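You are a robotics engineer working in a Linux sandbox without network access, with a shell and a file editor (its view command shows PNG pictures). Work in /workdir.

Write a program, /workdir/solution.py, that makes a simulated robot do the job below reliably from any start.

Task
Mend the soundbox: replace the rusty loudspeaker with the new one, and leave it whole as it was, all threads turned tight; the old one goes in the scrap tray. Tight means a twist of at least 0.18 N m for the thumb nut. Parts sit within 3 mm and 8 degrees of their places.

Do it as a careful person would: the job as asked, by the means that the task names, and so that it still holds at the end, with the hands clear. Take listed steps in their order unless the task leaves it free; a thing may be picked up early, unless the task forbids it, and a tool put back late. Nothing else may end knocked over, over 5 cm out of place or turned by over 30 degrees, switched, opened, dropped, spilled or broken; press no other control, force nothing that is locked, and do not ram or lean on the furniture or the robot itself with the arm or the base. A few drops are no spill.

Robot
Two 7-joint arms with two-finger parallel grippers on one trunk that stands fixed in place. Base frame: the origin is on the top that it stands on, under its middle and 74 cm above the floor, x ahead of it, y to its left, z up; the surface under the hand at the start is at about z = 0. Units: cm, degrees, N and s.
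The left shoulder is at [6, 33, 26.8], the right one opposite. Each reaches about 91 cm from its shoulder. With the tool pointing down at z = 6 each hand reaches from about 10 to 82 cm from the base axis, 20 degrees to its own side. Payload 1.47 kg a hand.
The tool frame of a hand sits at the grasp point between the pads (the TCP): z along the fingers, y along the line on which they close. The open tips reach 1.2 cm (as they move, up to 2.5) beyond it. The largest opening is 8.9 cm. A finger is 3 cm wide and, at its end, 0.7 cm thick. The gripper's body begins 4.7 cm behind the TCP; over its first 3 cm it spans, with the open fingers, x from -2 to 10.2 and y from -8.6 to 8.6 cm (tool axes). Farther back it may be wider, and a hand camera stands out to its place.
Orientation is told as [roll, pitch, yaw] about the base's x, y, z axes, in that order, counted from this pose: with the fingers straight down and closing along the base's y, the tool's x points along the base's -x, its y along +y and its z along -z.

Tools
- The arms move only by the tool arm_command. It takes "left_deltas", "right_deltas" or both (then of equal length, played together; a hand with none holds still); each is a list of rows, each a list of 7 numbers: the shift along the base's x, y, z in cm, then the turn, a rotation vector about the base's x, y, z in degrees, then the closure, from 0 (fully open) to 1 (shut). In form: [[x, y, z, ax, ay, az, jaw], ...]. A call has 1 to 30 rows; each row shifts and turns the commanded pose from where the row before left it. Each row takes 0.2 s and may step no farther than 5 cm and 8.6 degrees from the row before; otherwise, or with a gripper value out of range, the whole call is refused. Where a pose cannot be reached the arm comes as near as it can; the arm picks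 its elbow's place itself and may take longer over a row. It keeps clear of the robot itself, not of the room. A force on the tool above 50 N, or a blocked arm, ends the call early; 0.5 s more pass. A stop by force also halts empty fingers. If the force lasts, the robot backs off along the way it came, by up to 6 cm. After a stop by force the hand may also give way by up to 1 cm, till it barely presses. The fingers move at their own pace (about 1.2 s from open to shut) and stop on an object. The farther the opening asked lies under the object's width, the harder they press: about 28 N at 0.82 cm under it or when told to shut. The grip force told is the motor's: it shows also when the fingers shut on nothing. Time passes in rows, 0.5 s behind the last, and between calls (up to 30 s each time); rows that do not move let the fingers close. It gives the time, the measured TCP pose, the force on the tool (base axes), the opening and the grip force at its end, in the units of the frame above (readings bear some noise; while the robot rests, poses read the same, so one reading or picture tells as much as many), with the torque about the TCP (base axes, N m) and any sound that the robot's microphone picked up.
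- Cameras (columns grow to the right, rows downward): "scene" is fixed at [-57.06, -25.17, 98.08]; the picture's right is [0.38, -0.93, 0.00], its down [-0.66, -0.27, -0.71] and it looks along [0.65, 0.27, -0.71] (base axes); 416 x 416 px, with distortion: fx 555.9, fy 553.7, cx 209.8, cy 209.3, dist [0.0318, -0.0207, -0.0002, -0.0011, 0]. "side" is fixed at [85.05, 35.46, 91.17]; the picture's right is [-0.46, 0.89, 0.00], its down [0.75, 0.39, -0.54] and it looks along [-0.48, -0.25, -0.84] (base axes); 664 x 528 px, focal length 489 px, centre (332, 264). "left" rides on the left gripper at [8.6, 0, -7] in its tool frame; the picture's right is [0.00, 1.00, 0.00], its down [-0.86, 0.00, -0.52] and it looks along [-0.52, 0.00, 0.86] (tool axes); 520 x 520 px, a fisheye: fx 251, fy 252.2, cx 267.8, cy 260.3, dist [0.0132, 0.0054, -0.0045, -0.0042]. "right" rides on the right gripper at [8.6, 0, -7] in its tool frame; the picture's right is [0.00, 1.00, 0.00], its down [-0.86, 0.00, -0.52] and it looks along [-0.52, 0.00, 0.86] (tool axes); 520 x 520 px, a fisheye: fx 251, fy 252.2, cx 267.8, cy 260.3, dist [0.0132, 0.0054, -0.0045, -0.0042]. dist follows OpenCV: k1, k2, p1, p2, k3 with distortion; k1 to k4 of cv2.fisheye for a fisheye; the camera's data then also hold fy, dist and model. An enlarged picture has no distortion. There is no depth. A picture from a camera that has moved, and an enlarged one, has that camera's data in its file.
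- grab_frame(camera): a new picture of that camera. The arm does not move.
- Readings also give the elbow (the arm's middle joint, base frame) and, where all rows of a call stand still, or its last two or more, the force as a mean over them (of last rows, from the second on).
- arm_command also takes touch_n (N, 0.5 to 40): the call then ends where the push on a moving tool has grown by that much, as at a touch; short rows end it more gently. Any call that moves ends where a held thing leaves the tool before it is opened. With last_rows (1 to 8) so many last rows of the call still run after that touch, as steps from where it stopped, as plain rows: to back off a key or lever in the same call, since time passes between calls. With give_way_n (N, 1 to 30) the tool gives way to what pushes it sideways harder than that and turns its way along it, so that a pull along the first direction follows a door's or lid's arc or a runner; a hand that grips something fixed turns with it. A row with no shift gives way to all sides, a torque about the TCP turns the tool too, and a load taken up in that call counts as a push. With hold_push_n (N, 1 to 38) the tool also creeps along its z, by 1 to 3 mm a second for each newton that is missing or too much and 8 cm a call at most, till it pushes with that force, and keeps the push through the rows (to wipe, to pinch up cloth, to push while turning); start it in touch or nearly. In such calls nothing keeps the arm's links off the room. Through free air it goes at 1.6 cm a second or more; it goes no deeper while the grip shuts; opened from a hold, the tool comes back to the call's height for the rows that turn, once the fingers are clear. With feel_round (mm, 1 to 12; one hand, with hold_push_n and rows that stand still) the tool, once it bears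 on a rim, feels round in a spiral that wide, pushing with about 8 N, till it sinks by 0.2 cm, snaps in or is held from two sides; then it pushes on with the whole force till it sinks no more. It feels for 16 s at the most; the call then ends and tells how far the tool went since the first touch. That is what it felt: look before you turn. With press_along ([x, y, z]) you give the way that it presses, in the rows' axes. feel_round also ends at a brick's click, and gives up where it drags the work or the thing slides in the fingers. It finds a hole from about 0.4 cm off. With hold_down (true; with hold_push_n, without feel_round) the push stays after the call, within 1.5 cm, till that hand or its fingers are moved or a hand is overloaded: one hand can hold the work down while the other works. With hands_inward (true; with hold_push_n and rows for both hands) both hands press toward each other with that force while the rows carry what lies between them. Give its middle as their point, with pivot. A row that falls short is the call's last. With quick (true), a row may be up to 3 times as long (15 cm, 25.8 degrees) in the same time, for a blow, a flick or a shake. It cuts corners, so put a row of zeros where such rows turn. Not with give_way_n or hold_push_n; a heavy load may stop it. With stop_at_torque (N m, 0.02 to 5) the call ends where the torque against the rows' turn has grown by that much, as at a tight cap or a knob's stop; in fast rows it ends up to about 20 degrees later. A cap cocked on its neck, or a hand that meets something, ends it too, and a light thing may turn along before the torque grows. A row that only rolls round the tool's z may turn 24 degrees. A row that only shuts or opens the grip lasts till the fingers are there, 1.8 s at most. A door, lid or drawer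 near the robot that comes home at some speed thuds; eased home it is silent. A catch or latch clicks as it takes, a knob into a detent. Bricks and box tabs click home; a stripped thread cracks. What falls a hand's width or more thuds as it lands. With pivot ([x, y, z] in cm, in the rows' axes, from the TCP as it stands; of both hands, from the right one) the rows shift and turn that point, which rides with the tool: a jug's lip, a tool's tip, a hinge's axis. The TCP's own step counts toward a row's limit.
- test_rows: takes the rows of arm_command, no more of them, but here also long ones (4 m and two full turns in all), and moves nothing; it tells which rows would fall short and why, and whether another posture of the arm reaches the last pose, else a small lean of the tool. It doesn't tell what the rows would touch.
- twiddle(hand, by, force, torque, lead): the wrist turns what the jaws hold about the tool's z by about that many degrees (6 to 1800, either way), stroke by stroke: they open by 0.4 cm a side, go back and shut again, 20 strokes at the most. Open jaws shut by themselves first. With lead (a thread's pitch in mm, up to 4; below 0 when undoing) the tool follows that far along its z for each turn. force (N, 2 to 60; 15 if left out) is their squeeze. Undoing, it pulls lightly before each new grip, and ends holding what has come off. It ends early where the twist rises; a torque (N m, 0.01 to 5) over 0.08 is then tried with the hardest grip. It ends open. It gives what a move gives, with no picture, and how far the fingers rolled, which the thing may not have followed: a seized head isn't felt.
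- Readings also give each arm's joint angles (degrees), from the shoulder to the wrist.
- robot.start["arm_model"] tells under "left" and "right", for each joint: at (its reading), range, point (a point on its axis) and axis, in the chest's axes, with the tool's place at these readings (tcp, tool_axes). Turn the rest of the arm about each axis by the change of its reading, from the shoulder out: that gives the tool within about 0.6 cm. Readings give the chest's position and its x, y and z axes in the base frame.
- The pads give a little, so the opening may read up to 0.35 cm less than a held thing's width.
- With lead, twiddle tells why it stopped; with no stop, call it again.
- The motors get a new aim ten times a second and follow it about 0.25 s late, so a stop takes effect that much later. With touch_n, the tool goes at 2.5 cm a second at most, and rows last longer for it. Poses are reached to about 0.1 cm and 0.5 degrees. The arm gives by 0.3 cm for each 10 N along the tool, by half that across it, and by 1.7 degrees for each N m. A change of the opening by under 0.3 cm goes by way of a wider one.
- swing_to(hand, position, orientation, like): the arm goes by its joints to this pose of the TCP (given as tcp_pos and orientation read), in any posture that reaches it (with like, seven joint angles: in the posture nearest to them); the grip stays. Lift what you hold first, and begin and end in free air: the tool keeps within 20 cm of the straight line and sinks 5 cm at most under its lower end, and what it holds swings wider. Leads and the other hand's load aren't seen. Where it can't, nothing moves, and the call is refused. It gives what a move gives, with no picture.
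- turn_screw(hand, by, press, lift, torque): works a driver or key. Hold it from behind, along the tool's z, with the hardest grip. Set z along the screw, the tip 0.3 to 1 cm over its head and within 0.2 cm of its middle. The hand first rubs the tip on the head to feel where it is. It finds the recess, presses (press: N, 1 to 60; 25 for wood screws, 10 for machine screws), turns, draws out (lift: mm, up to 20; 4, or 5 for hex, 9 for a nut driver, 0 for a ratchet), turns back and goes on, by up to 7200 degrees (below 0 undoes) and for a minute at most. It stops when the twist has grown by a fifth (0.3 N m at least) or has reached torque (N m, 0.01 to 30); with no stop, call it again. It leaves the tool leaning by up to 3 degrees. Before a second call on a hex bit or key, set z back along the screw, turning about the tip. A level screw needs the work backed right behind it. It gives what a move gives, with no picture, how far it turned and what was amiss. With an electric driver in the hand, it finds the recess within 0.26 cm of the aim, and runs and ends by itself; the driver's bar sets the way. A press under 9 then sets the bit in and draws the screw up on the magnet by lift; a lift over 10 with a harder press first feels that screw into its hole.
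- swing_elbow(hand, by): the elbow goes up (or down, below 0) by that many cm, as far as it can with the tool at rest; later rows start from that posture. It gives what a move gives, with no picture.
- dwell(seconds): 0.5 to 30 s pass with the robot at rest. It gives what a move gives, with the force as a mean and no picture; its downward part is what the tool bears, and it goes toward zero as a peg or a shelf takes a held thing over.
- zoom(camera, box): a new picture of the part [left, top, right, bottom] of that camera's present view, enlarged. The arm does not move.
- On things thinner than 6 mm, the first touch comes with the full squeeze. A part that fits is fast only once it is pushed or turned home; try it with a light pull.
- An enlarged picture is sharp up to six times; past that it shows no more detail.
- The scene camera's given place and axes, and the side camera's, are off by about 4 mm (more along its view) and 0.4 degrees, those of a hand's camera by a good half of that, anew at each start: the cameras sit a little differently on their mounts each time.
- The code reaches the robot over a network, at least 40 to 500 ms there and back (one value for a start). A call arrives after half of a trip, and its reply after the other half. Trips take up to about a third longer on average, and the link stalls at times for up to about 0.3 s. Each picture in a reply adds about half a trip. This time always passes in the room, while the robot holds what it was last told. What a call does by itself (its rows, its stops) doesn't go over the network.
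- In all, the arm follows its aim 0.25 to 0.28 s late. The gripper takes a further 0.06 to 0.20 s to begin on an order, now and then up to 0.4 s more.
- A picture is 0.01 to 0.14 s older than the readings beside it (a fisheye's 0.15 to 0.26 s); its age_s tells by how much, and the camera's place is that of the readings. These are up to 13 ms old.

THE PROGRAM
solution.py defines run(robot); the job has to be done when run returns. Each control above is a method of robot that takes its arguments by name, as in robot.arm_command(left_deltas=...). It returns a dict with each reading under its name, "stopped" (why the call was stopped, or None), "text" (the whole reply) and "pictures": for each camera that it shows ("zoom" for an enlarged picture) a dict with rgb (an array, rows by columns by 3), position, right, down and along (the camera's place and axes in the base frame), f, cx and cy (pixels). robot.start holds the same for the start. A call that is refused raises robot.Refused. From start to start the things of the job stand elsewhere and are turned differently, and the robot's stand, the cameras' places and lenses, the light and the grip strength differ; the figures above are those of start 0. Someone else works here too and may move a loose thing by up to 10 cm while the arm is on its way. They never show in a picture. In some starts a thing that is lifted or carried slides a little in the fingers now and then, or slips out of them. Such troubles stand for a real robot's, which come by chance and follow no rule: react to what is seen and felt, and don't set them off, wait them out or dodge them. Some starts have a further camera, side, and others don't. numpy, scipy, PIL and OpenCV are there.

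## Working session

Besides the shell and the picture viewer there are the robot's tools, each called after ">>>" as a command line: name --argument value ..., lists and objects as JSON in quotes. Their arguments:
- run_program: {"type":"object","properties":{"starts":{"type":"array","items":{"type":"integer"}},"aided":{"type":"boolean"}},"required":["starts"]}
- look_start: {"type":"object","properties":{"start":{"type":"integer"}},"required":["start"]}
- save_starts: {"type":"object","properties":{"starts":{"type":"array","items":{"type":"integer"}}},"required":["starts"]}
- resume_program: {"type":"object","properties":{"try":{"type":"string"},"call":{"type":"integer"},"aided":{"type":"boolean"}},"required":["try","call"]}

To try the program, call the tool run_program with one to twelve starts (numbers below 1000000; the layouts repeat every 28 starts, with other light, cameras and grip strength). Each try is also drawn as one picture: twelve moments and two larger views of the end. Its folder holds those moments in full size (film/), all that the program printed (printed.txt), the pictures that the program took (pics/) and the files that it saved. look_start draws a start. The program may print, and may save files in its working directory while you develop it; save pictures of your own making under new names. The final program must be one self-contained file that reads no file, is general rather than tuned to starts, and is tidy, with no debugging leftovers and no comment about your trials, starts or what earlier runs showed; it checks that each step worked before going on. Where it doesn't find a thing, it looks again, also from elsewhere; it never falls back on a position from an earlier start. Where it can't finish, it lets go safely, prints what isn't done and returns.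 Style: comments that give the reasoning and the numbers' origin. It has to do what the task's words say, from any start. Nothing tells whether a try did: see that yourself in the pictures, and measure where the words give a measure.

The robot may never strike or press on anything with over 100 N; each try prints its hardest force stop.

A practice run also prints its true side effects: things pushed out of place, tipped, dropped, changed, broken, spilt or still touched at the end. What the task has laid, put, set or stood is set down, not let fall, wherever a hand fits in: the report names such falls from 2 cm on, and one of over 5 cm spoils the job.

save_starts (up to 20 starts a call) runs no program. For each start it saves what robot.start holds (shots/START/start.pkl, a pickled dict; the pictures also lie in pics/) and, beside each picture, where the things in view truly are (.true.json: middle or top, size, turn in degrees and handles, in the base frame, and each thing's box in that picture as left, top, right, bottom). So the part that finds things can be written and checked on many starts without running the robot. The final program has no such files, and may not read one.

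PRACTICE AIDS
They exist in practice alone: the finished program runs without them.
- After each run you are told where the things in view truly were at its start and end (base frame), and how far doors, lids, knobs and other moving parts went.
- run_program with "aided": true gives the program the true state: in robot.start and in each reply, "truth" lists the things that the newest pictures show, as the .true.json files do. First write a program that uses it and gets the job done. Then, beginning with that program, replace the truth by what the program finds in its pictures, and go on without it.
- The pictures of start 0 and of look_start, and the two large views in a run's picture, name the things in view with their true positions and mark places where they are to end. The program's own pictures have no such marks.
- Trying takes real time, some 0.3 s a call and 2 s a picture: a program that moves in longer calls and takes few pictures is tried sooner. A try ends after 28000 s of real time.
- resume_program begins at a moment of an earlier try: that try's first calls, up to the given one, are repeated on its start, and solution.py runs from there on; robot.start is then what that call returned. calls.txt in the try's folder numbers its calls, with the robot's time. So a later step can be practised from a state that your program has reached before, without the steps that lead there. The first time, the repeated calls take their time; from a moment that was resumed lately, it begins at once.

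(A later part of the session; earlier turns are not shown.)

```bash
cd /workdir; cat src/f_work.py
```

```text
# ---------------------------------------------------------------------------------------------------------------------
# The job
# ---------------------------------------------------------------------------------------------------------------------

PITCH = 0.8  # of the nuts' thread, in mm
# N m. 0.18 is asked for; jolts in the wrist can end a stroke up to 0.07 early, and the pads slip at about 0.5.
TIGHT, FIRM = 0.26, 0.35
STROKE = 90
TURNS = 9  # at the most; the thread has between six and seven
THREAD_LENGTH = 0.45  # a nut drops freely down its stud till it is this far over its seat

# Places (x, y, turn) on the tray's floor of 19 x 12 that leave the speaker's 13.4 x 5 at least 1 cm of room.
IN_TRAY = [(0, 0, 0), (0, 0, 20), (0, 0, -20), (1.5, 1.5, 0), (1.5, -1.5, 0), (-1.5, 1.5, 0), (-1.5, -1.5, 0)]

# Where to aim next when a part lands on the studs' tips: again at the middle, then on ever wider rings around it.
AIMS = [(0, 0)] * 3 + [tuple(radius * heading(angle + turn)) for radius, turn in ((0.07, 0), (0.12, 45), (0.17, 0), (0.23, 45))
                       for angle in (0, 180, 90, 270)]

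# A nut tips from its head onto its rim once turned by 70 degrees, and from its rim onto its hub once turned by 20. At a
# pitch of 45 the corners of the pads still reach down to it, and at -34 the camera still clears the table.
GRIP_PITCH, RELEASE_PITCH = 45, -34
PAD_CORNER, PAD_TIP = (1.1, 0, -2.3), (0, 0, -2.15)


class Mender(Bench):
    """Takes the soundbox apart and builds it up again with one hand, looking before and after each step."""

    def __init__(self, robot):
        super().__init__(robot)
        self.places = dict(self.built)
        self.places[self.new] = self.places[self.old]
        self.label = None
        self.lost = None  # a part that has slipped out of the fingers, till it is fit to be picked up again
        self.rolling = None  # the point of the pads at which a nut is held to be rolled over
        self.failed_grips, self.failed_spots = [], []

    def steps(self):
        """What is to be done, in the order of the leaflet: (what it is for, how, with which part)."""
        return [("take off the", self.put_aside, part) for part in (*self.nuts, self.cover, self.strap)] + [
            ("scrap the", self.scrap, self.old)] + [
            ("fit the", self.build_in, part) for part in (self.new, self.strap, self.cover, *self.nuts)]

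    # -----------------------------------------------------------------------------------------------------------------
    # Taking hold
    # -----------------------------------------------------------------------------------------------------------------

    def grips(self, part):
        """The hand poses that hold a part across its width, the handiest first."""
        middle = part.pose @ pose((0, 0, part.grip))
        if part in self.built:
            middle = pose(middle[:3, 3], yaw_of(self.panel.pose if part in self.nuts else middle))
            return sorted((middle, middle @ pose(yaw=180)), key=self.awkwardness)
        options = []
        # Where something is in the way, the hand may shift along the pads, or lean about the line on which they close.
        leans = [(0, 0)] + [(lean, 0.4) for lean in (0, 18, -18, 33, -33)]
        for turn, shift, (lean, lift) in product(range(0, 360, part.symmetry), (0, 0.6, -0.6), leans):
            grip = middle @ pose(yaw=turn) @ pose((shift, 0, 0)) @ pitched(lean, (0, 0, -1.8)) @ pose((0, 0, lift))
            cost = self.awkwardness(grip) + 2 * (abs(shift) + lift) + abs(lean) / 8 + max(0, tilt_of(grip) - 25) / 4
            cost += 8 * min(self.obstruction(grip, part.width + 1.8, part), 2)
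            cost += 4 * sum(norm(six_of(inv(failed) @ grip) / [1, 1, 1, 20, 20, 50]) < 1 for failed in self.failed_grips)
            if part not in (self.old, *self.nuts):
                cost += self.seats(part, inv(pose((0, 0, part.grip), turn)))[0][0]
            options.append((cost, grip))
        return [grip for _, grip in sorted(options, key=lambda option: option[0])[:12]]

    def seats(self, part, held):
        """The ways a held part can go on the panel, as (cost, place), the best first. End for end costs a new grip."""
        options = []
        for turn in range(0, 360, part.symmetry):
            place = self.places[part] @ pose(yaw=turn)
            hand = self.panel.pose @ place @ inv(held)
            # The panel is measured best with the camera over its middle line.
            askew = abs(wrap(yaw_of(hand) - yaw_of(self.panel.pose), 180)) / 20
            options.append((self.awkwardness(hand) + (askew if part in self.nuts else 1.2 * (turn > 0)), place))
        return sorted(options, key=lambda option: option[0])

    def approach(self, part):
        """Brings the open fingers down around a part, following it if it has been moved."""
        arm = self.arm
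        for _ in range(5):
            if part in self.built:
                self.view_panel()
            _, grip = self.go([(grip @ pose((0, 0, 7 if part in self.built else 10)), grip) for grip in self.grips(part)])
            arm.spread(part.width + 1.8)
            offset = inv(part.pose) @ grip
            for height in (2.5, 0):
                expected = part.pose
                view = self.enlarged(part.corners(part.pose, 1.2))
                if not self.check(part, view):
                    arm.rise(self.travel_height() + 4)
                    self.find([self.panel] * (part in self.built) + [part], [arm])
                    break
                if norm(part.pose[:3, 3] - expected[:3, 3]) > 1.5:
                    break
                if height and part in (self.old, self.new) and self.is_reversed(part, view):
                    part.pose = part.pose @ pose(yaw=180)
                    break
                grip = part.pose @ offset if part not in self.nuts else pose(part.pose[:3, 3] - expected[:3, 3]) @ grip
                if part in self.built or tilt_of(grip) < 3:
                    grip = pose(grip[:3, 3], yaw_of(grip))
                if arm.move(grip @ pose((0, 0, height)), step=0.5 if height else 0.25, touch_n=5):
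                    self.failed_grips.append(grip)
                    arm.move(arm.pose @ pose((0, 0, 4)), step=1)
                    break
            else:
                arm.settle(grip, 0.07)
                return
        raise Setback(f"the fingers could not get around the {part.name}")

    def is_reversed(self, speaker, view):
        """Nothing but the label on its magnet tells a speaker's ends apart; they are counted as the old one's were."""
        x, y = np.meshgrid(np.linspace(-1.2, 1.2, 48), np.linspace(-0.5, 0.5, 20))
        light = view.at(view.project(apply(speaker.pose, np.dstack([x, y, 0 * x + speaker.size[2]]))), view.tints)[..., 2]
        label = cv2.GaussianBlur(light, (0, 0), 0.8) - cv2.GaussianBlur(light, (0, 0), 3)
        if self.label is None:
            self.label = label[2:-2, 2:-2]
        same, turned = (cv2.matchTemplate(image, self.label, cv2.TM_CCOEFF_NORMED).max() for image in (label, cv2.flip(label, -1)))
        log("   label", r2([same, turned]))  #DBG
        return turned > same + 0.05

    def take(self, part):
        """Picks up a part from wherever it is, and lifts it clear of the work."""
        if self.carried is part:
            return
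        self.approach(part)
        arm, held = self.arm, inv(self.arm.pose) @ part.pose
        if part in self.nuts and part in self.built and not self.undo_nut():
            raise Setback("the thumb nut did not come off")
        arm.spread(0)
        if abs(arm.gap - part.width) > 0.4:
            arm.spread(part.width + 2.2)
            raise Setback(f"the fingers missed the {part.name}")
        held[1, 3] = 0
        self.carried, self.held, built, start = part, held, dict(self.built), arm.pose
        self.built.pop(part, None)
        if arm.rise(self.travel_height(), touch_n=10):
            arm.move(start, step=0.5, touch_n=12)
            self.built = built
            self.let_go()
            raise Setback(f"the {part.name} is stuck")
        self.measure_hold()

    def measure_hold(self):
        """Makes sure that the part is still in the hand, and finds how it sits there. It can slide along the pads."""
        part, arm = self.carried, self.arm
        if arm.gap < part.width - 0.6:
            raise Setback(f"the {part.name} has slipped out of the fingers")
        expected = arm.pose @ self.held
        view = self.enlarged(part.corners(expected, 0.6))
        slides = [(0, 0, 0)] + [(x, z, 0) for x in (-0.8, -0.4, 0, 0.4, 0.8) for z in (0, -0.5) if x or z]
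        slides += [(0, 0, pitch) for pitch in (-14, -7, 7, 14)] * (part not in self.nuts)
        guesses = [arm.pose @ nudge([x, 0, z, 0, pitch, 0]) @ self.held for x, z, pitch in slides]
        freedom = (0.5, 0.15, 0.4, 1, 5, 2)
        if part in self.nuts:
            guesses, freedom = [T @ pose(yaw=yaw) for T in guesses for yaw in (0, 15)], (0.4, 0.4, 0.15, 1.5, 1.5, 8)
        T, edges = best_fit(view, part, guesses, freedom, [(self.panel, self.panel.pose)])
        log_fit(self, view, part, T, edges, tag="held")  #DBG
        if edges < 0.45:
            raise Setback(f"the {part.name} can't be made out in the hand")
        if part in self.nuts and abs(T[2, 3] - expected[2, 3]) < 0.2 and tilt_of(expected) < 2:
            T = at_known_height(view, part, T, expected[2, 3])
        self.held, part.pose = inv(view.hand) @ T, T
        log("   held", r2(six_of(self.held)))  #DBG

    def let_go(self):
        part, arm = self.carried, self.arm
        part.pose, self.carried = arm.pose @ self.held, None
        arm.spread(part.width + 1.6)

    def stroke(self, by, **options):
        """Turns the nut between the fingers by one stroke; returns why that ended.

        Left to itself the wrist would roll on to its end, where the elbow swings out and the camera meets the arm's
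        base. So the open fingers first go back, by whole flats of the nut, till the stroke lies about the roll 0.
        """
        arm = self.arm
        arm.closure = closure_for(self.nuts[0].width + 1.2)
        flats = round((by / 2 - arm.polar(arm.pose)[2]) / 30)
        arm.play(np.r_[np.zeros((1, 6)), np.tile([0, 0, 0, 0, 0, math.copysign(7.5, flats)], (4 * abs(flats), 1))])
        return arm.call("twiddle", hand=arm.name, by=by, lead=math.copysign(PITCH, by), **options)

    def undo_nut(self):
        """Unscrews the nut, with a pull of 6 N after each turn: a free nut drags with 2 at most, the box lifts at 11."""
        arm = self.arm
        for _ in range(TURNS):
            for _ in range(360 // STROKE):
                if stopped := self.stroke(-STROKE):
                    return "come off" in stopped
            arm.spread(0)
            start = arm.pose
            if not arm.move(raised(start, 0.6), step=0.08, touch_n=6):
                return True
            arm.move(start, step=0.1)
        return False

    def tighten_nut(self):
        """Runs the nut down, nips it up, and makes sure that it then stands against the torque instead of turning on."""
        nipped = False
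        for _ in range(TURNS * 360 // STROKE):
            stopped = self.stroke(STROKE, torque=TIGHT)
            if "rose to the torque" in stopped:
                if nipped and self.readings["fingers rolled"] < 30:
                    return True
                self.stroke(STROKE, torque=FIRM)
                nipped = True
            elif stopped:
                break
        return False

    # -----------------------------------------------------------------------------------------------------------------
    # Setting down
    # -----------------------------------------------------------------------------------------------------------------

    def set_down(self, targets):
        """Lowers the part in the hand at the first of the target poses that can be reached, till it rests, and lets go."""
        arm, part = self.arm, self.carried
        hands = [T @ inv(self.held) for T in targets]
        _, hand = self.go([(at_height(hand, self.travel_height()), hand) for hand in hands])
        target = hand @ self.held
        self.measure_hold()
        if part in self.nuts:
            target = pose(target[:3, 3], yaw_of(part.pose))
        hand = target @ inv(self.held)
        if not arm.move(at_height(hand, arm.pose[2, 3]), raised(hand, 0.7), step=0.5, touch_n=4):
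            arm.move(raised(hand, -0.25), step=0.1, touch_n=2.5)
        if arm.pose[2, 3] > hand[2, 3] + 0.6:
            self.failed_spots.append(target[:2, 3])
            raise Setback(f"something is in the way under the {part.name}")
        if arm.gap < part.width - 0.6:
            raise Setback(f"the {part.name} has slipped out of the fingers")
        self.let_go()
        arm.rise(hand[2, 3] + 10)
        if not self.check(part):
            self.find([part], [arm])

    def free_spots(self, part, pitch=0, turn=0):
        """Poses on bare table for the part in the hand: in easy reach, near the panel, with room to pitch or turn the hand."""
        arm, table, rows = self.arm, self.table, np.linspace(-1, 1, 5)[:, None]
        self.wide(arm.name)
        lying = [thing for thing in self.things if thing not in self.built and thing is not part]
        room = table.distance(~table.bare | table.under([thing for thing in lying if thing.size[1] > 3], 0.5))
        headroom = table.distance(table.hidden(self.things))
        others = np.concatenate([apply(thing.pose, rows * [thing.size[0] / 2 - 1, 0, 0])[:, :2] for thing in lying]
                                + [[spot] for spot in self.failed_spots] + [[self.other_arm.pose[:2, 3]]])

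        xy = table.points[::2, ::2, :2].reshape(-1, 2)
        distance = norm(xy - arm.shoulder, axis=1)
        wrist = distance - (pitched(pitch) @ WRIST)[0, 3]
        xy = xy[(room(xy) > 4) & (np.minimum(distance, wrist) > 20) & (np.maximum(distance, wrist) < 68)]
        cost = np.maximum(10 - room(xy), 0) / 2 + norm(xy - self.panel.pose[:2, 3], axis=1) / 15
        cost += np.maximum(8 - norm(xy[:, None] - others, axis=2).min(1), 0)
        cost += np.maximum(22 - norm(xy - self.other_arm.pose[:2, 3], axis=1), 0) / 4
        # The mast stands at the origin, and the gap between it and an arm's base is hardly wider than the hand.
        cost += np.maximum(22 - norm(xy, axis=1), 0) / 2 + np.maximum(14 - xy[:, 0], 0) / 2
        # The hand travels lower than the leaflet's top, and its camera stands out by 12.6.
        for start in (arm.pose[:2, 3], self.panel.pose[:2, 3]):
            cost += 2 * np.maximum(12.6 - headroom(np.linspace(start, xy, 12)), 0).mean(0)

        options = []
        # Only at a roll of 0 does the hand pitch in the arm's own plane; at others the elbow would swing out.
        for index, roll in product(np.argsort(cost)[:150], [0] if pitch else range(-90, 91, 30)):
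            hand = arm.from_polar(*arm.polar(pose((*xy[index], 0)))[:2], part.grip, roll)
            T, leaning = pose((*xy[index], 0), yaw_of(hand @ self.held)), hand @ pose(yaw=turn) @ pitched(pitch)
            line = np.r_[apply(T, rows * [part.size[0] / 2 - 1, 0, 0]), apply(leaning, (rows + 1) * [0, 0, 8])][:, :2]
            around = min(room(line).min(), norm(line[:, None] - others, axis=2).min() - 3) - part.size[1] / 2
            if around > 1 and not (pitch and (arm.clearance(leaning, table) < 0 or headroom(line).min() < 9)):
                options.append((cost[index] + max(0, 3.5 - around) + max(map(self.awkwardness, (hand, leaning))), T))
        if not options:
            self.change_viewpoint([arm], ~table.bare)
            raise Setback(f"there is no room for the {part.name}")
        best = [T for _, T in sorted(options, key=lambda option: option[0])[:120]]
        return best[::math.ceil(len(best) / 12)]

    def put_aside(self, part, pitch=0, turn=0):
        self.take(part)
        self.set_down(self.free_spots(part, pitch, turn))

    def scrap(self, part):
        """Lays the old speaker in the tray. The tray is measured from beside it, where the speaker does not hide it."""
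        self.take(part)
        for _ in range(3):
            targets = [self.tray.pose @ pose((x, y, 0.4), turn + skew) for turn in (0, 180) for x, y, skew in IN_TRAY]
            targets.sort(key=lambda T: self.awkwardness(T @ inv(self.held)) + norm(six_of(inv(self.tray.pose) @ T)[:2]) / 2
                         + abs(wrap(yaw_of(T) - yaw_of(self.tray.pose), 180)) / 20)
            hands = [T @ inv(self.held) for T in targets]
            self.go([(at_height(hand @ pose((x, 0, 0)), self.travel_height() + 1), hand) for hand in hands for x in (6, 0)])
            expected = self.tray.pose
            if not self.check(self.tray):
                self.find([self.tray], [self.arm])
            elif norm(self.tray.pose[:2, 3] - expected[:2, 3]) < 1.5:
                break
        self.set_down([self.tray.pose @ inv(expected) @ T for T in targets])
        if not self.is_scrapped():
            raise Setback(f"the {part.name} is not in the tray")

    def is_scrapped(self):
        self.arm.rise(CLEAR + 10)
        if not self.check(self.tray):
            self.find([self.tray, self.old], [self.arm])
        return (abs(self.old.corners(inv(self.tray.pose) @ self.old.pose)[:4]) < (10, 6.5, 2)).all()

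    # -----------------------------------------------------------------------------------------------------------------
    # Building in
    # -----------------------------------------------------------------------------------------------------------------

    def onto_studs(self, part):
        """Lowers the part in the hand over the studs and down to its seat; returns its place on the panel."""
        arm, tips = self.arm, STUD_TOP - part.plate - part.seat
        places = [place for _, place in self.seats(part, self.held)]
        hands = [self.panel.pose @ place @ inv(self.held) for place in places]
        _, chosen = self.go([(at_height(hand, self.travel_height()), hand) for hand in hands])
        place = next(place for place, hand in zip(places, hands) if hand is chosen)

        def hand(height, aim=(0, 0)):
            return self.panel.pose @ pose((*aim, height)) @ place @ inv(self.held)

        for aim in AIMS:
            self.measure_hold()
            if part in self.nuts:
                place = pose(place[:3, 3], yaw_of(inv(self.panel.pose) @ part.pose))
            if not self.check(self.panel) or norm(hand(0)[:2, 3] - arm.pose[:2, 3]) > 3:
                self.view_panel(z=self.travel_height() + 2)
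                raise Setback("the panel is not where it was")
            clear = at_height(hand(0, aim), max(arm.pose[2, 3], hand(tips + 0.8)[2, 3]))
            if not arm.move(clear, hand(tips + 0.25, aim), step=0.5, touch_n=5):
                arm.settle(hand(tips + 0.25, aim), 0.04)
                touched = arm.move(hand(tips - 0.6, aim), step=0.1, touch_n=3)
                log("   AIM", part.name, r2(aim), "off", r2(six_of(inv(hand(tips)) @ arm.pose)), touched)  #DBG
                if arm.pose[2, 3] < hand(tips - 0.35)[2, 3]:
                    break
            arm.rise(hand(tips + 1.2)[2, 3])
        else:
            raise Setback(f"the {part.name} does not go over the studs")

        rest = THREAD_LENGTH if part in self.nuts else 0
        for _ in range(5):
            # A stud that rubs in its hole may end a move early.
            if arm.pose[2, 3] > hand(rest + 0.8)[2, 3] and arm.move(hand(rest + 0.5, aim), step=0.4, touch_n=7):
                continue
            arm.move(hand(rest - 0.25, aim), step=0.1, touch_n=4)
            log("   SEAT", part.name, r2(six_of(inv(hand(rest)) @ arm.pose)))  #DBG
            self.measure_hold()
            if arm.pose[2, 3] < hand(rest + 0.2)[2, 3]:
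                return place
        raise Setback(f"the {part.name} does not go down to its seat")

    def build_in(self, part):
        if not (part in self.built and self.is_seated(part)):
            self.take(part)
            if part not in self.nuts and abs(yaw_of(self.seats(part, self.held)[0][1])) > 90:
                # To go in the way round it was, it has to be held from the other side.
                self.put_aside(part, turn=180)
                self.take(part)
            self.built[part] = self.onto_studs(part)
        if part in self.nuts:
            # The wrist turns about its own axis, so a nut that has slid in the fingers is gripped anew.
            if self.carried and (norm(self.held[:3, 3] + [0, 0, part.grip]) > 0.3 or tilt_of(self.held) > 4):
                self.let_go()
            if self.carried is None:
                self.approach(part)
            self.carried = None
            tight = self.tighten_nut()
            self.arm.spread(part.width + 1.6)
            if not tight:
                raise Setback("the thumb nut did not come tight")
        elif self.carried:
            self.let_go()
        self.arm.rise(CLEAR + 4)
        if not self.is_seated(part):
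            raise Setback(f"the {part.name} does not sit in its place")

    def is_seated(self, part):
        """Looks whether a part lies in its place on the panel, well within the 3 mm and 8 degrees allowed."""
        view = self.view_panel()
        if not (self.check(part, view) or self.check(part)):
            return False
        error = inv(self.panel.pose @ self.built[part]) @ part.pose
        log("   SEATED", part.name, r2(six_of(error)))  #DBG
        return norm(error[:2, 3]) < 0.25 and abs(error[2, 3]) < 0.25 and tilt_of(error) < 4

    # -----------------------------------------------------------------------------------------------------------------
    # When something goes wrong
    # -----------------------------------------------------------------------------------------------------------------

    def recover(self):
        """Gets the hand clear of the work, and looks for the part that it held if that is gone."""
        part, arm = self.carried, self.arm
        if part is not None and arm.gap < part.width - 0.6:
            part.pose = pose((*arm.pose[:2, 3], 0), yaw_of(arm.pose @ self.held))
            self.lost, self.carried, self.rolling = part, None, None
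        if self.carried is None and arm.closure == 1:
            arm.spread(arm.gap + 1.6)
        arm.rise(self.travel_height())
        if self.lost and not self.carried:
            self.look_down_for(self.lost)
        if self.lost in self.nuts:
            self.stand_up(self.lost)
        self.lost = None

    def look_down_for(self, part):
        arm = self.arm
        arm.rise(CLEAR + 8)
        arm.move(pose(arm.pose[:3, 3], yaw_of(arm.pose)))
        arm.spread(8.85)
        self.find([part], [arm])

    def stand_up(self, nut):
        """A nut may fall on its rim or its head. It is taken to open table, where its height tells, and rolled over."""
        if not self.carried and norm(six_of(inv(self.panel.pose @ self.places[nut]) @ nut.pose)[:5] / [1, 1, 3, 30, 30]) < 0.4:
            # It has dropped onto its stud, and may have caught the thread.
            self.built[nut] = self.places[nut]
            return
        in_the_open = room_to_pitch = False
        for _ in range(12):
            # The shape is fitted upright, so that a nut on its head seems sunk into the table by the height of its hub.
            tilt, on_head = tilt_of(nut.pose), nut.pose[2, 3] < -0.25
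            if self.rolling:
                self.tip_out(nut)
                in_the_open, room_to_pitch = True, False
            elif not self.carried and 70 < tilt < 110:
                self.grip_to_roll(nut, yaw_of(nut.pose[:, 2:]), 180, PAD_TIP, 0)
            elif self.carried or tilt > 8 or not in_the_open or on_head and not room_to_pitch:
                self.put_aside(nut, GRIP_PITCH)
                in_the_open = room_to_pitch = True
            elif on_head:
                self.grip_to_roll(nut, yaw_of(nut.pose), 30, PAD_CORNER, GRIP_PITCH)
            else:
                return
        raise Setback("the thumb nut could not be stood up")

    def grip_to_roll(self, nut, yaw, period, point, pitch):
        """Picks a nut up with a point of the pads, at the roll nearest to 0, so that it is rolled on and never back."""
        arm, middle = self.arm, apply(nut.pose, NUT_MIDDLE)
        bearing, distance, roll = arm.polar(pose(middle, yaw))
        grip = arm.from_polar(bearing, distance, middle[2], wrap(roll, period)) @ pitched(pitch) @ inv(pose(point))
        self.go([(at_height(grip, CLEAR + 2), grip)])
        if not pitch and self.check(nut):
            grip = pose(apply(nut.pose, NUT_MIDDLE) - middle) @ grip
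        arm.spread(nut.width + 1.4)
        log("   TIP", r2(apply(nut.pose, NUT_MIDDLE)), pitch, round(arm.polar(grip)[2]))  #DBG
        if arm.move(raised(grip, 1), step=0.5, touch_n=4) or arm.move(grip, step=0.1, touch_n=2.5):
            arm.move(raised(arm.pose, 0.2))
        arm.spread(0)
        if abs(arm.gap - nut.width) > 0.4:
            arm.spread(nut.width + 1.4)
            raise Setback("the fingers missed the thumb nut")
        self.carried, self.held, self.rolling = nut, inv(arm.pose) @ nut.pose, point
        arm.rise(self.travel_height())

    def tip_out(self, nut):
        """Sets the nut down on open table with the hand pitched the other way."""
        arm, point = self.arm, self.rolling
        middles = [arm.from_polar(*arm.polar(T)[:2], nut.width / 2, 0) for T in self.free_spots(nut, RELEASE_PITCH)]
        _, hand = self.go([(at_height(T, self.travel_height()), T @ pitched(RELEASE_PITCH) @ inv(pose(point))) for T in middles])
        arm.move(at_height(hand, arm.pose[2, 3]))
        if not arm.move(raised(hand, 1), step=0.5, touch_n=4):
            arm.move(raised(hand, -0.8), step=0.15, touch_n=2.5)
        nut.pose, self.carried, self.rolling = pose([*apply(hand, point)[:2], 0]), None, None
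        arm.spread(nut.width + 1.4)
        self.look_down_for(nut)

    def withdraw(self):
        """Lays down what is still in the hand, and lifts the hand away from the work."""
        try:
            if self.rolling:
                self.tip_out(self.carried)
            elif self.carried:
                self.put_aside(self.carried)
        except (Setback, self.robot.Refused) as trouble:
            print(f"The hand could not be emptied: {trouble}.")
        self.arm.rise(30)


def run(robot):
    mender = Mender(robot)
    steps = [("find the", lambda _: mender.begin(), mender.panel), *mender.steps()]
    for index, (verb, action, part) in enumerate(steps):
        log("STEP", verb, part.name)  #DBG
        for attempt in range(12):
            try:
                if attempt:
                    mender.recover()
                action(part)
                break
            except (Setback, robot.Refused) as trouble:
                print(f"Trying to {verb} {part.name}: {trouble}.")
                log("SETBACK", trouble)  #DBG
        else:
            print("Not done: " + "; ".join(f"{verb} {part.name}" for verb, _, part in steps[index:]) + ".")
            break
    else:
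        print("The soundbox is mended.")
    mender.withdraw()
```

```bash
cd /workdir; cat src/a_geo.py src/b_view.py
```

```text
import math
from itertools import product

import cv2
import numpy as np
from scipy import ndimage
from scipy.optimize import least_squares
from scipy.spatial import ConvexHull
from scipy.spatial.transform import Rotation

# ---------------------------------------------------------------------------------------------------------------------
# Poses: 4 x 4 matrices, lengths in cm, angles in degrees
# ---------------------------------------------------------------------------------------------------------------------


def pose(xyz=(0, 0, 0), yaw=0.0):
    """A level pose."""
    return nudge([*xyz, 0, 0, yaw])


def nudge(six):
    """The pose made of a shift and a rotation vector."""
    T = np.eye(4)
    T[:3, :3] = cv2.Rodrigues(np.radians(np.asarray(six[3:], float)))[0]
    T[:3, 3] = six[:3]
    return T


def pitched(angle, about=(0, 0, 0)):
    """The turn about a line along y through a point."""
    return pose(about) @ nudge([0, 0, 0, 0, angle, 0]) @ inv(pose(about))


def six_of(T):
    return np.r_[T[:3, 3], Rotation.from_matrix(T[:3, :3]).as_rotvec(degrees=True)]


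def apply(T, points):
    return np.asarray(points, float) @ T[:3, :3].T + T[:3, 3]


def yaw_of(T):
    return math.degrees(math.atan2(T[1, 0], T[0, 0]))


def tilt_of(T):
    return math.degrees(math.acos(np.clip(T[2, 2], -1, 1)))


def wrap(angle, period=360):
    return (angle + period / 2) % period - period / 2


def heading(angle):
    return np.array([math.cos(math.radians(angle)), math.sin(math.radians(angle))])


inv = np.linalg.inv
norm = np.linalg.norm

# A hand's pose is kept as the robot tells it: level at yaw 0 when the fingers point down and close along y. In these
# axes z runs back from the fingers to the wrist, and the camera is on the -x side (the data sheet's mount, turned).
CAMERA_MOUNT = np.array([[0, 0.8558, 0.5173, -8.6], [1, 0, 0, 0], [0, 0.5173, -0.8558, 7.0], [0, 0, 0, 1]])
WRIST = pose((0, 0, 24.7))

# ---------------------------------------------------------------------------------------------------------------------
# Shapes: convex prisms that hide what lies behind them, and the edges by which they are recognised
# ---------------------------------------------------------------------------------------------------------------------

# Steps in (red, green, blue) across an edge.
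ANY, LIGHTER, DARKER, REDDER, YELLOWER = (0, 0, 0), (1, 1, 1), (-1, -1, -1), (1, -1, 0), (1, 0, -1.6)


def rectangle(length, width, x=0.0, y=0.0):
    return np.array([[1, -1], [1, 1], [-1, 1], [-1, -1]]) * [length / 2, width / 2] + [x, y]


def oval(length, width=None, x=0.0, corners=24):
    angles = (np.arange(corners) + 0.5) * 2 * np.pi / corners
    return np.c_[np.cos(angles) * length / 2 + x, np.sin(angles) * (width or length) / 2]


def outward(outline):
    """The outward normals of an anticlockwise outline's sides."""
    sides = np.roll(outline, -1, 0) - outline
    return np.c_[sides[:, 1], -sides[:, 0], np.zeros(len(sides))] / norm(sides, axis=1)[:, None]


class Shape:
    """A thing's solids and edges, in its own axes: x along its length, z up, the origin under its middle."""

    def __init__(self):
        self.solids = []
        self.edges = np.zeros((0, 16))

    def solid(self, outline, low, high, top=1.0, sides=0.0, foot=0.0, shades=(ANY, ANY, ANY)):
        """Adds a prism; top, sides and foot weigh its edges, of which the lower ones count only at its image's border.

        shades are those of its top against the background, of its top against a side, and of a side at its foot.
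        """
        normals, up = outward(outline), np.array([0, 0, 1])
        planes = np.c_[normals, -(normals[:, :2] * outline).sum(1)]
        self.solids.append(np.r_[planes, [[0, 0, 1, -high], [0, 0, -1, low]]])
        for i, (corner, after) in enumerate(zip(outline, np.roll(outline, -1, 0))):
            self.edge([*corner, high], [*after, high], top, up, normals[i], shades[0])
            self.edge([*corner, high], [*after, high], top / 2, up, -normals[i], shades[1])
            self.edge([*corner, low], [*after, low], foot, normals[i], -up, shades[2])
            self.edge([*corner, low], [*corner, high], sides, normals[i], normals[i - 1])
        return self

    def mark(self, outline, z, weight=1.0, shade=ANY):
        """Adds an anticlockwise outline on a face; shade says how its inside differs from what is around it."""
        for corner, after in zip(outline, np.roll(outline, -1, 0)):
            self.edge([*corner, z], [*after, z], weight, [0, 0, 1], [0, 0, 0], shade)
        return self

    def edge(self, start, end, weight, face, other_face, shade=ANY):
        """Adds an edge, which shows when just one of the two faces is turned to the eye."""
        if weight:
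            self.edges = np.r_[self.edges, [[*start, *end, *face, *other_face, weight, *shade]]]

    def hides(self, eye, points):
        """Which of the points (own axes) lie behind a solid, seen from the eye."""
        hidden = np.zeros(len(points), bool)
        for planes in self.solids:
            at_eye = planes[:, :3] @ eye + planes[:, 3] + 0.01
            at_point = points @ planes[:, :3].T + planes[:, 3] + 0.01
            crossing = at_eye / (at_eye - at_point + 1e-12)
            enter = np.where(at_eye > 0, np.where(at_point < 0, crossing, 2), 0).max(1)
            leave = np.where((at_eye <= 0) & (at_point > 0), crossing, 1).min(1)
            hidden |= enter < leave
        return hidden

    def depth(self, points, margin=0.15):
        """How far the deepest of the points (own axes) lies under the top of a solid."""
        depth = 0.0
        for planes in self.solids:
            beyond = points @ planes[:-1, :3].T + planes[:-1, 3]
            depth = max(depth, -beyond[(beyond[:, :-1] < margin).all(1), -1].min(initial=0))
        return depth

    def samples(self, eye, spacing):
        """Points along the edges that face the eye, with their directions, weights and shades."""
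        start, end = self.edges[:, :3], self.edges[:, 3:6]
        facing = [((eye - start) * self.edges[:, k:k + 3]).sum(1) > 0 for k in (6, 9)]
        length = norm(end - start, axis=1)
        count = np.where(facing[0] != facing[1], np.maximum(np.round(length / spacing), 1), 0).astype(int)
        which = np.repeat(np.arange(len(count)), count)
        share = (np.arange(len(which)) - np.repeat(np.cumsum(count) - count, count) + 0.5) / count[which]
        along = (end - start)[which]
        weight = self.edges[which, 12] * np.minimum(length / np.maximum(count, 1) / spacing, 1)[which]
        # Seen from below, an outline runs the other way round.
        shade = self.edges[which, 13:] * np.sign(eye[2] - start[which, 2:])
        return start[which] + share[:, None] * along, along / length[which, None], weight, shade


def finger_reach(gap):
    """How far the tips stand beyond the TCP at an opening (measured on the table)."""
    return float(np.interp(gap, [2.7, 3.6, 4.4, 6.2, 8.85], [2.5, 2.47, 2.37, 2.07, 1.24]))


def hand_underside(gap):
    """Points on the lowest faces of the fingers, their links, the gripper's body, the camera and the wrist."""
    tip, half = -finger_reach(gap), gap / 2
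    faces = [(-1.5, 1.5, half, half + 0.7, tip), (-1.5, 1.5, half, half + 1.7, tip + 1.7),
             (-2, 2, half, half + 4.2, tip + 3.8), (-2, 2, 0, half + 4.2, 4.7), (2, 10.2, 0, 2.6, 4.7),
             (-5, -2, 0, 4, 7.7)]
    return np.array([(x, side * y, z) for x0, x1, y0, y1, z in faces for side in (1, -1)
                     for x in -np.linspace(x0, x1, int((x1 - x0) / 0.6) + 2) for y in np.linspace(y0, y1, int((y1 - y0) / 0.6) + 2)])


def hand_shape(gap):
    """What the gripper hides from its own camera, a little oversize."""
    shape, tip = Shape(), -finger_reach(gap)
    for side, (width, thick, low) in product((1, -1), ((3.3, 1.0, -0.15), (3.0, 1.7, 1.6), (3.8, 4.5, 3.6))):
        shape.solid(rectangle(width, thick, 0, side * (gap / 2 - 0.08 + thick / 2)), tip + low, 8, top=0)
    return shape.solid(rectangle(8, 18, -0.4), 4.3, 9, top=0)

# ---------------------------------------------------------------------------------------------------------------------
# Pictures, and fitting shapes to them
# ---------------------------------------------------------------------------------------------------------------------

# Ranges of log(red / green), log(blue / green) and log(green), each counted from the table's in the same camera, which
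# takes out that camera's cast and brightness.
COLOURS = {
    "table": (-0.06, 0.04, -0.055, 0.045, -0.9, 0.8),
    "brown": (0.17, 0.45, -0.19, 0.06, -1.5, -0.1),
    "black": (-0.05, 0.2, -0.2, 0.25, -4, -0.35),
    "steel": (0.03, 0.13, 0.02, 0.16, -0.5, 1.2),
    "brass": (-0.05, 0.55, -4, -0.33, -1.6, 1.2),
    "glare": (-0.05, 0.25, -0.4, 0.16, 0.4, 2),
    "rust": (0.42, 1.3, -0.8, -0.12, -2.2, 0.2),
    "red": (0.55, 2.5, -0.2, 0.25, -2.2, 0.4),
    "tan": (0.14, 0.34, -0.36, -0.12, -0.6, 0.6),
}


class View:
    """A picture with its camera. screens are the (shape, pose) pairs known to stand in it, such as the own fingers."""

    def __init__(self, picture, table_colour=None):
        self.rgb = np.asarray(picture["rgb"], np.float32)
        self.camera = np.eye(4)
        self.camera[:3] = np.array([picture[k] for k in ("right", "down", "along", "position")]).T
        self.camera[:3, :3] = Rotation.from_matrix(self.camera[:3, :3]).as_matrix()
        self.focal = np.array([picture["f"], picture.get("fy", picture["f"])])
        self.centre = np.array([picture["cx"], picture["cy"]]) - 0.5
        self.fisheye = picture.get("model") == "fisheye"
        self.dist = np.asarray(picture.get("dist", np.zeros(5)), float)
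        self.screens = []
        light = np.log(cv2.GaussianBlur(self.rgb, (0, 0), 1) + 6)
        self.tints = np.dstack([light[..., 0] - light[..., 1], light[..., 2] - light[..., 1], light[..., 1]])
        self.table_colour = self.find_table_colour() if table_colour is None else table_colour

    def find_table_colour(self):
        """The table is the greenest of the large surfaces: of the common tints, that with the least red."""
        tints = self.tints[::9, ::9].reshape(-1, 3)
        tints = tints[(tints[:, 2] > np.log(60)) & (tints[:, 2] < np.log(245))]
        alike = (norm(tints[::4, None, :2] - tints[:, :2], axis=2) < 0.025).mean(1)
        common = tints[::4][alike >= min(0.06, alike.max())]
        colour = common[common[:, 0].argmin()]
        for _ in range(4):
            colour = np.median(tints[norm(tints[:, :2] - colour[:2], axis=1) < 0.03], axis=0)
        return colour

    def shows(self, colours, points):
        """1 at the points where the picture has one of the colours, 0 at those where it hasn't."""
        tints = self.at(self.project(points), self.tints) - self.table_colour
        return np.any([((tints > COLOURS[c][::2]) & (tints < COLOURS[c][1::2])).all(-1) for c in colours.split()], 0)

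    @property
    def eye(self):
        return self.camera[:3, 3]

    def project(self, points, camera=None, limit=1.08):
        """The pixels of points in the base frame; far outside the picture beyond the lens's field (limit, radians)."""
        local = apply(inv(self.camera if camera is None else camera), points)
        off_axis = norm(local[..., :2], axis=-1) + 1e-9
        angle = np.arctan2(off_axis, local[..., 2])
        if self.fisheye:
            radius = angle * np.polyval([*self.dist[::-1], 1], angle ** 2)
        else:
            radius = np.tan(np.minimum(angle, 1.1))
            radius = radius * np.polyval([self.dist[4], self.dist[1], self.dist[0], 1], np.minimum(radius, 0.7) ** 2)
        radius = np.where(angle < limit, radius, 9)
        return local[..., :2] * (radius / off_axis)[..., None] * self.focal + self.centre

    def inside(self, pixels, margin=2):
        return ((pixels >= margin) & (pixels < np.array(self.rgb.shape[1::-1]) - margin)).all(-1)

    def at(self, pixels, image=None):
        """The picture's values (or those of an image of its size) at pixels in an array of any shape."""
        image = self.rgb if image is None else image
        count = pixels.size // 2
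        padded = np.zeros((count // 1024 + 1, 1024, 2), np.float32)
        padded.reshape(-1, 2)[:count] = pixels.reshape(-1, 2)
        values = cv2.remap(image, padded, None, cv2.INTER_LINEAR, borderMode=cv2.BORDER_REPLICATE)
        return values.reshape(-1, *image.shape[2:])[:count].reshape(*pixels.shape[:-1], *image.shape[2:])

    def sees(self, points, screens=()):
        seen = self.inside(self.project(points))
        for shape, T in [*self.screens, *screens]:
            seen[seen] = ~shape.hides(apply(inv(T), self.eye), apply(inv(T), points[seen]))
        return seen

    def scale(self, point):
        """Pixels to the cm at a point."""
        return self.focal[0] / norm(point - self.eye)


class Edges:
    """The points on a shape's edges that a view should show, and where the picture really has an edge near each."""

    def __init__(self, view, shape, T, screens=(), spacing=4.0):
        found = shape.samples(apply(inv(T), view.eye), spacing / view.scale(T[:3, 3]))
        seen = view.sees(apply(T, found[0]), [(shape, T), *screens])
        self.view = view
        self.points, along, self.weight, self.shade = (values[seen] for values in found)
        self.pixels = view.project(apply(T, self.points))
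        tangent = view.project(apply(T, self.points + 0.02 * along)) - self.pixels
        self.tangent = tangent / (norm(tangent, axis=1)[:, None] + 1e-9)
        self.normal = self.tangent[:, ::-1] * [-1, 1]

    def strength(self, steps):
        """The size of colour steps; where it is known how the colour changes across an edge, only that part counts."""
        shade = self.shade[:, None] / (norm(self.shade, axis=1)[:, None, None] + 1e-9)
        return np.where(shade.any(2), (steps * shade).sum(2), norm(steps, axis=2))

    def match(self, reach):
        """Takes for each point the colour step across its edge, within reach pixels, that is both strong and near."""
        steps = np.arange(-reach - 2, reach + 2.01, 0.5)
        grid = (self.pixels[:, None, None] + steps[:, None, None] * self.normal[:, None, None]
                + np.arange(-2, 3)[:, None] * self.tangent[:, None, None])
        patch = self.view.at(grid)
        profile = patch.mean(2)
        slope = (profile[:, 3:] - profile[:, :-3]) / 1.5
        offsets = (steps[3:] + steps[:-3]) / 2
        strength = self.strength(-slope).clip(0)
        # An edge that runs another way changes the picture along ours as well.
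        askew = abs(self.strength(patch[:, :, 4] - patch[:, :, 0])) / 4
        askew = (askew[:, 2:-1] + askew[:, 1:-2]) / 2
        left, middle, right = strength[:, :-2], strength[:, 1:-1], strength[:, 2:]
        peak = (middle > left) & (middle >= right) & (middle > 1.5 + 2 * askew[:, 1:-1])
        merit = peak * np.sqrt(middle) * np.exp(-(offsets[1:-1] / reach) ** 2)
        rows, best = np.arange(len(merit)), merit.argmax(1)
        left, middle, right = left[rows, best], middle[rows, best], right[rows, best]
        self.offset = offsets[1:-1][best] + 0.25 * (right - left) / (2 * middle - left - right + 1e-6)
        self.matched = merit[rows, best] > 0
        self.trust = self.weight * self.matched * np.minimum(middle / 8, 1)
        self.target = self.pixels + self.offset[:, None] * self.normal
        return self

    def misfit(self, T, camera=None):
        return ((self.view.project(apply(T, self.points), camera) - self.target) * self.normal).sum(1)


def fit(views, shape, T, freedom, screens=(), reaches=(8, 5, 3, 2, 2), spacing=4):
    """Moves a shape from the pose T till its edges lie on those of the pictures.

    freedom says how far the pose may be off (x, y, z in cm and three turns in degrees, own axes; 0 locks). Returns the
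    pose and the share of the edges that the pictures bear out.
    """
    freedom, change = np.asarray(freedom, float), np.zeros(6)
    for reach in reaches:
        seen = [Edges(view, shape, T @ nudge(change * freedom), screens, spacing) for view in views]
        seen = [edges.match(reach) for edges in seen if len(edges.points) >= 10]
        if not seen:
            return T, 0.0

        def misfit(change):
            return np.concatenate([edges.misfit(T @ nudge(change * freedom)) for edges in seen])

        base = misfit(change)
        slopes = np.array([(misfit(change + 0.001 * unit) - base) / 0.001 for unit in np.eye(6)]).T
        # Neighbouring points err alike, so that ten of them count as one measurement good to a pixel.
        trust, step = np.concatenate([edges.trust for edges in seen]) / 10, np.zeros(6)
        for width in (reach, reach / 2, reach / 3, reach / 4):
            weight = trust / (1 + ((base + slopes @ step) / width) ** 2) ** 2
            step = -np.linalg.solve(slopes.T * weight @ slopes + np.eye(6), slopes.T * weight @ base + change)
        change = change + step
    # An edge fits if it is within a pixel, plus 0.1 mm for what the shape leaves out.
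    good = np.concatenate([edges.matched for edges in seen]) & (abs(base + slopes @ step) < 1 + 0.01 * views[0].scale(T[:3, 3]))
    # Both directions count alike, or a long thing that is off along its length would pass on its long sides alone.
    normal, weight = (np.concatenate([getattr(edges, name) for edges in seen]) for name in ("normal", "weight"))
    borne_out, expected = (np.linalg.det(normal.T * w @ normal + k * np.eye(2)) for w, k in ((weight * good, 0.5), (weight, 1)))
    return T @ nudge(change * freedom), math.sqrt(borne_out / expected)
```

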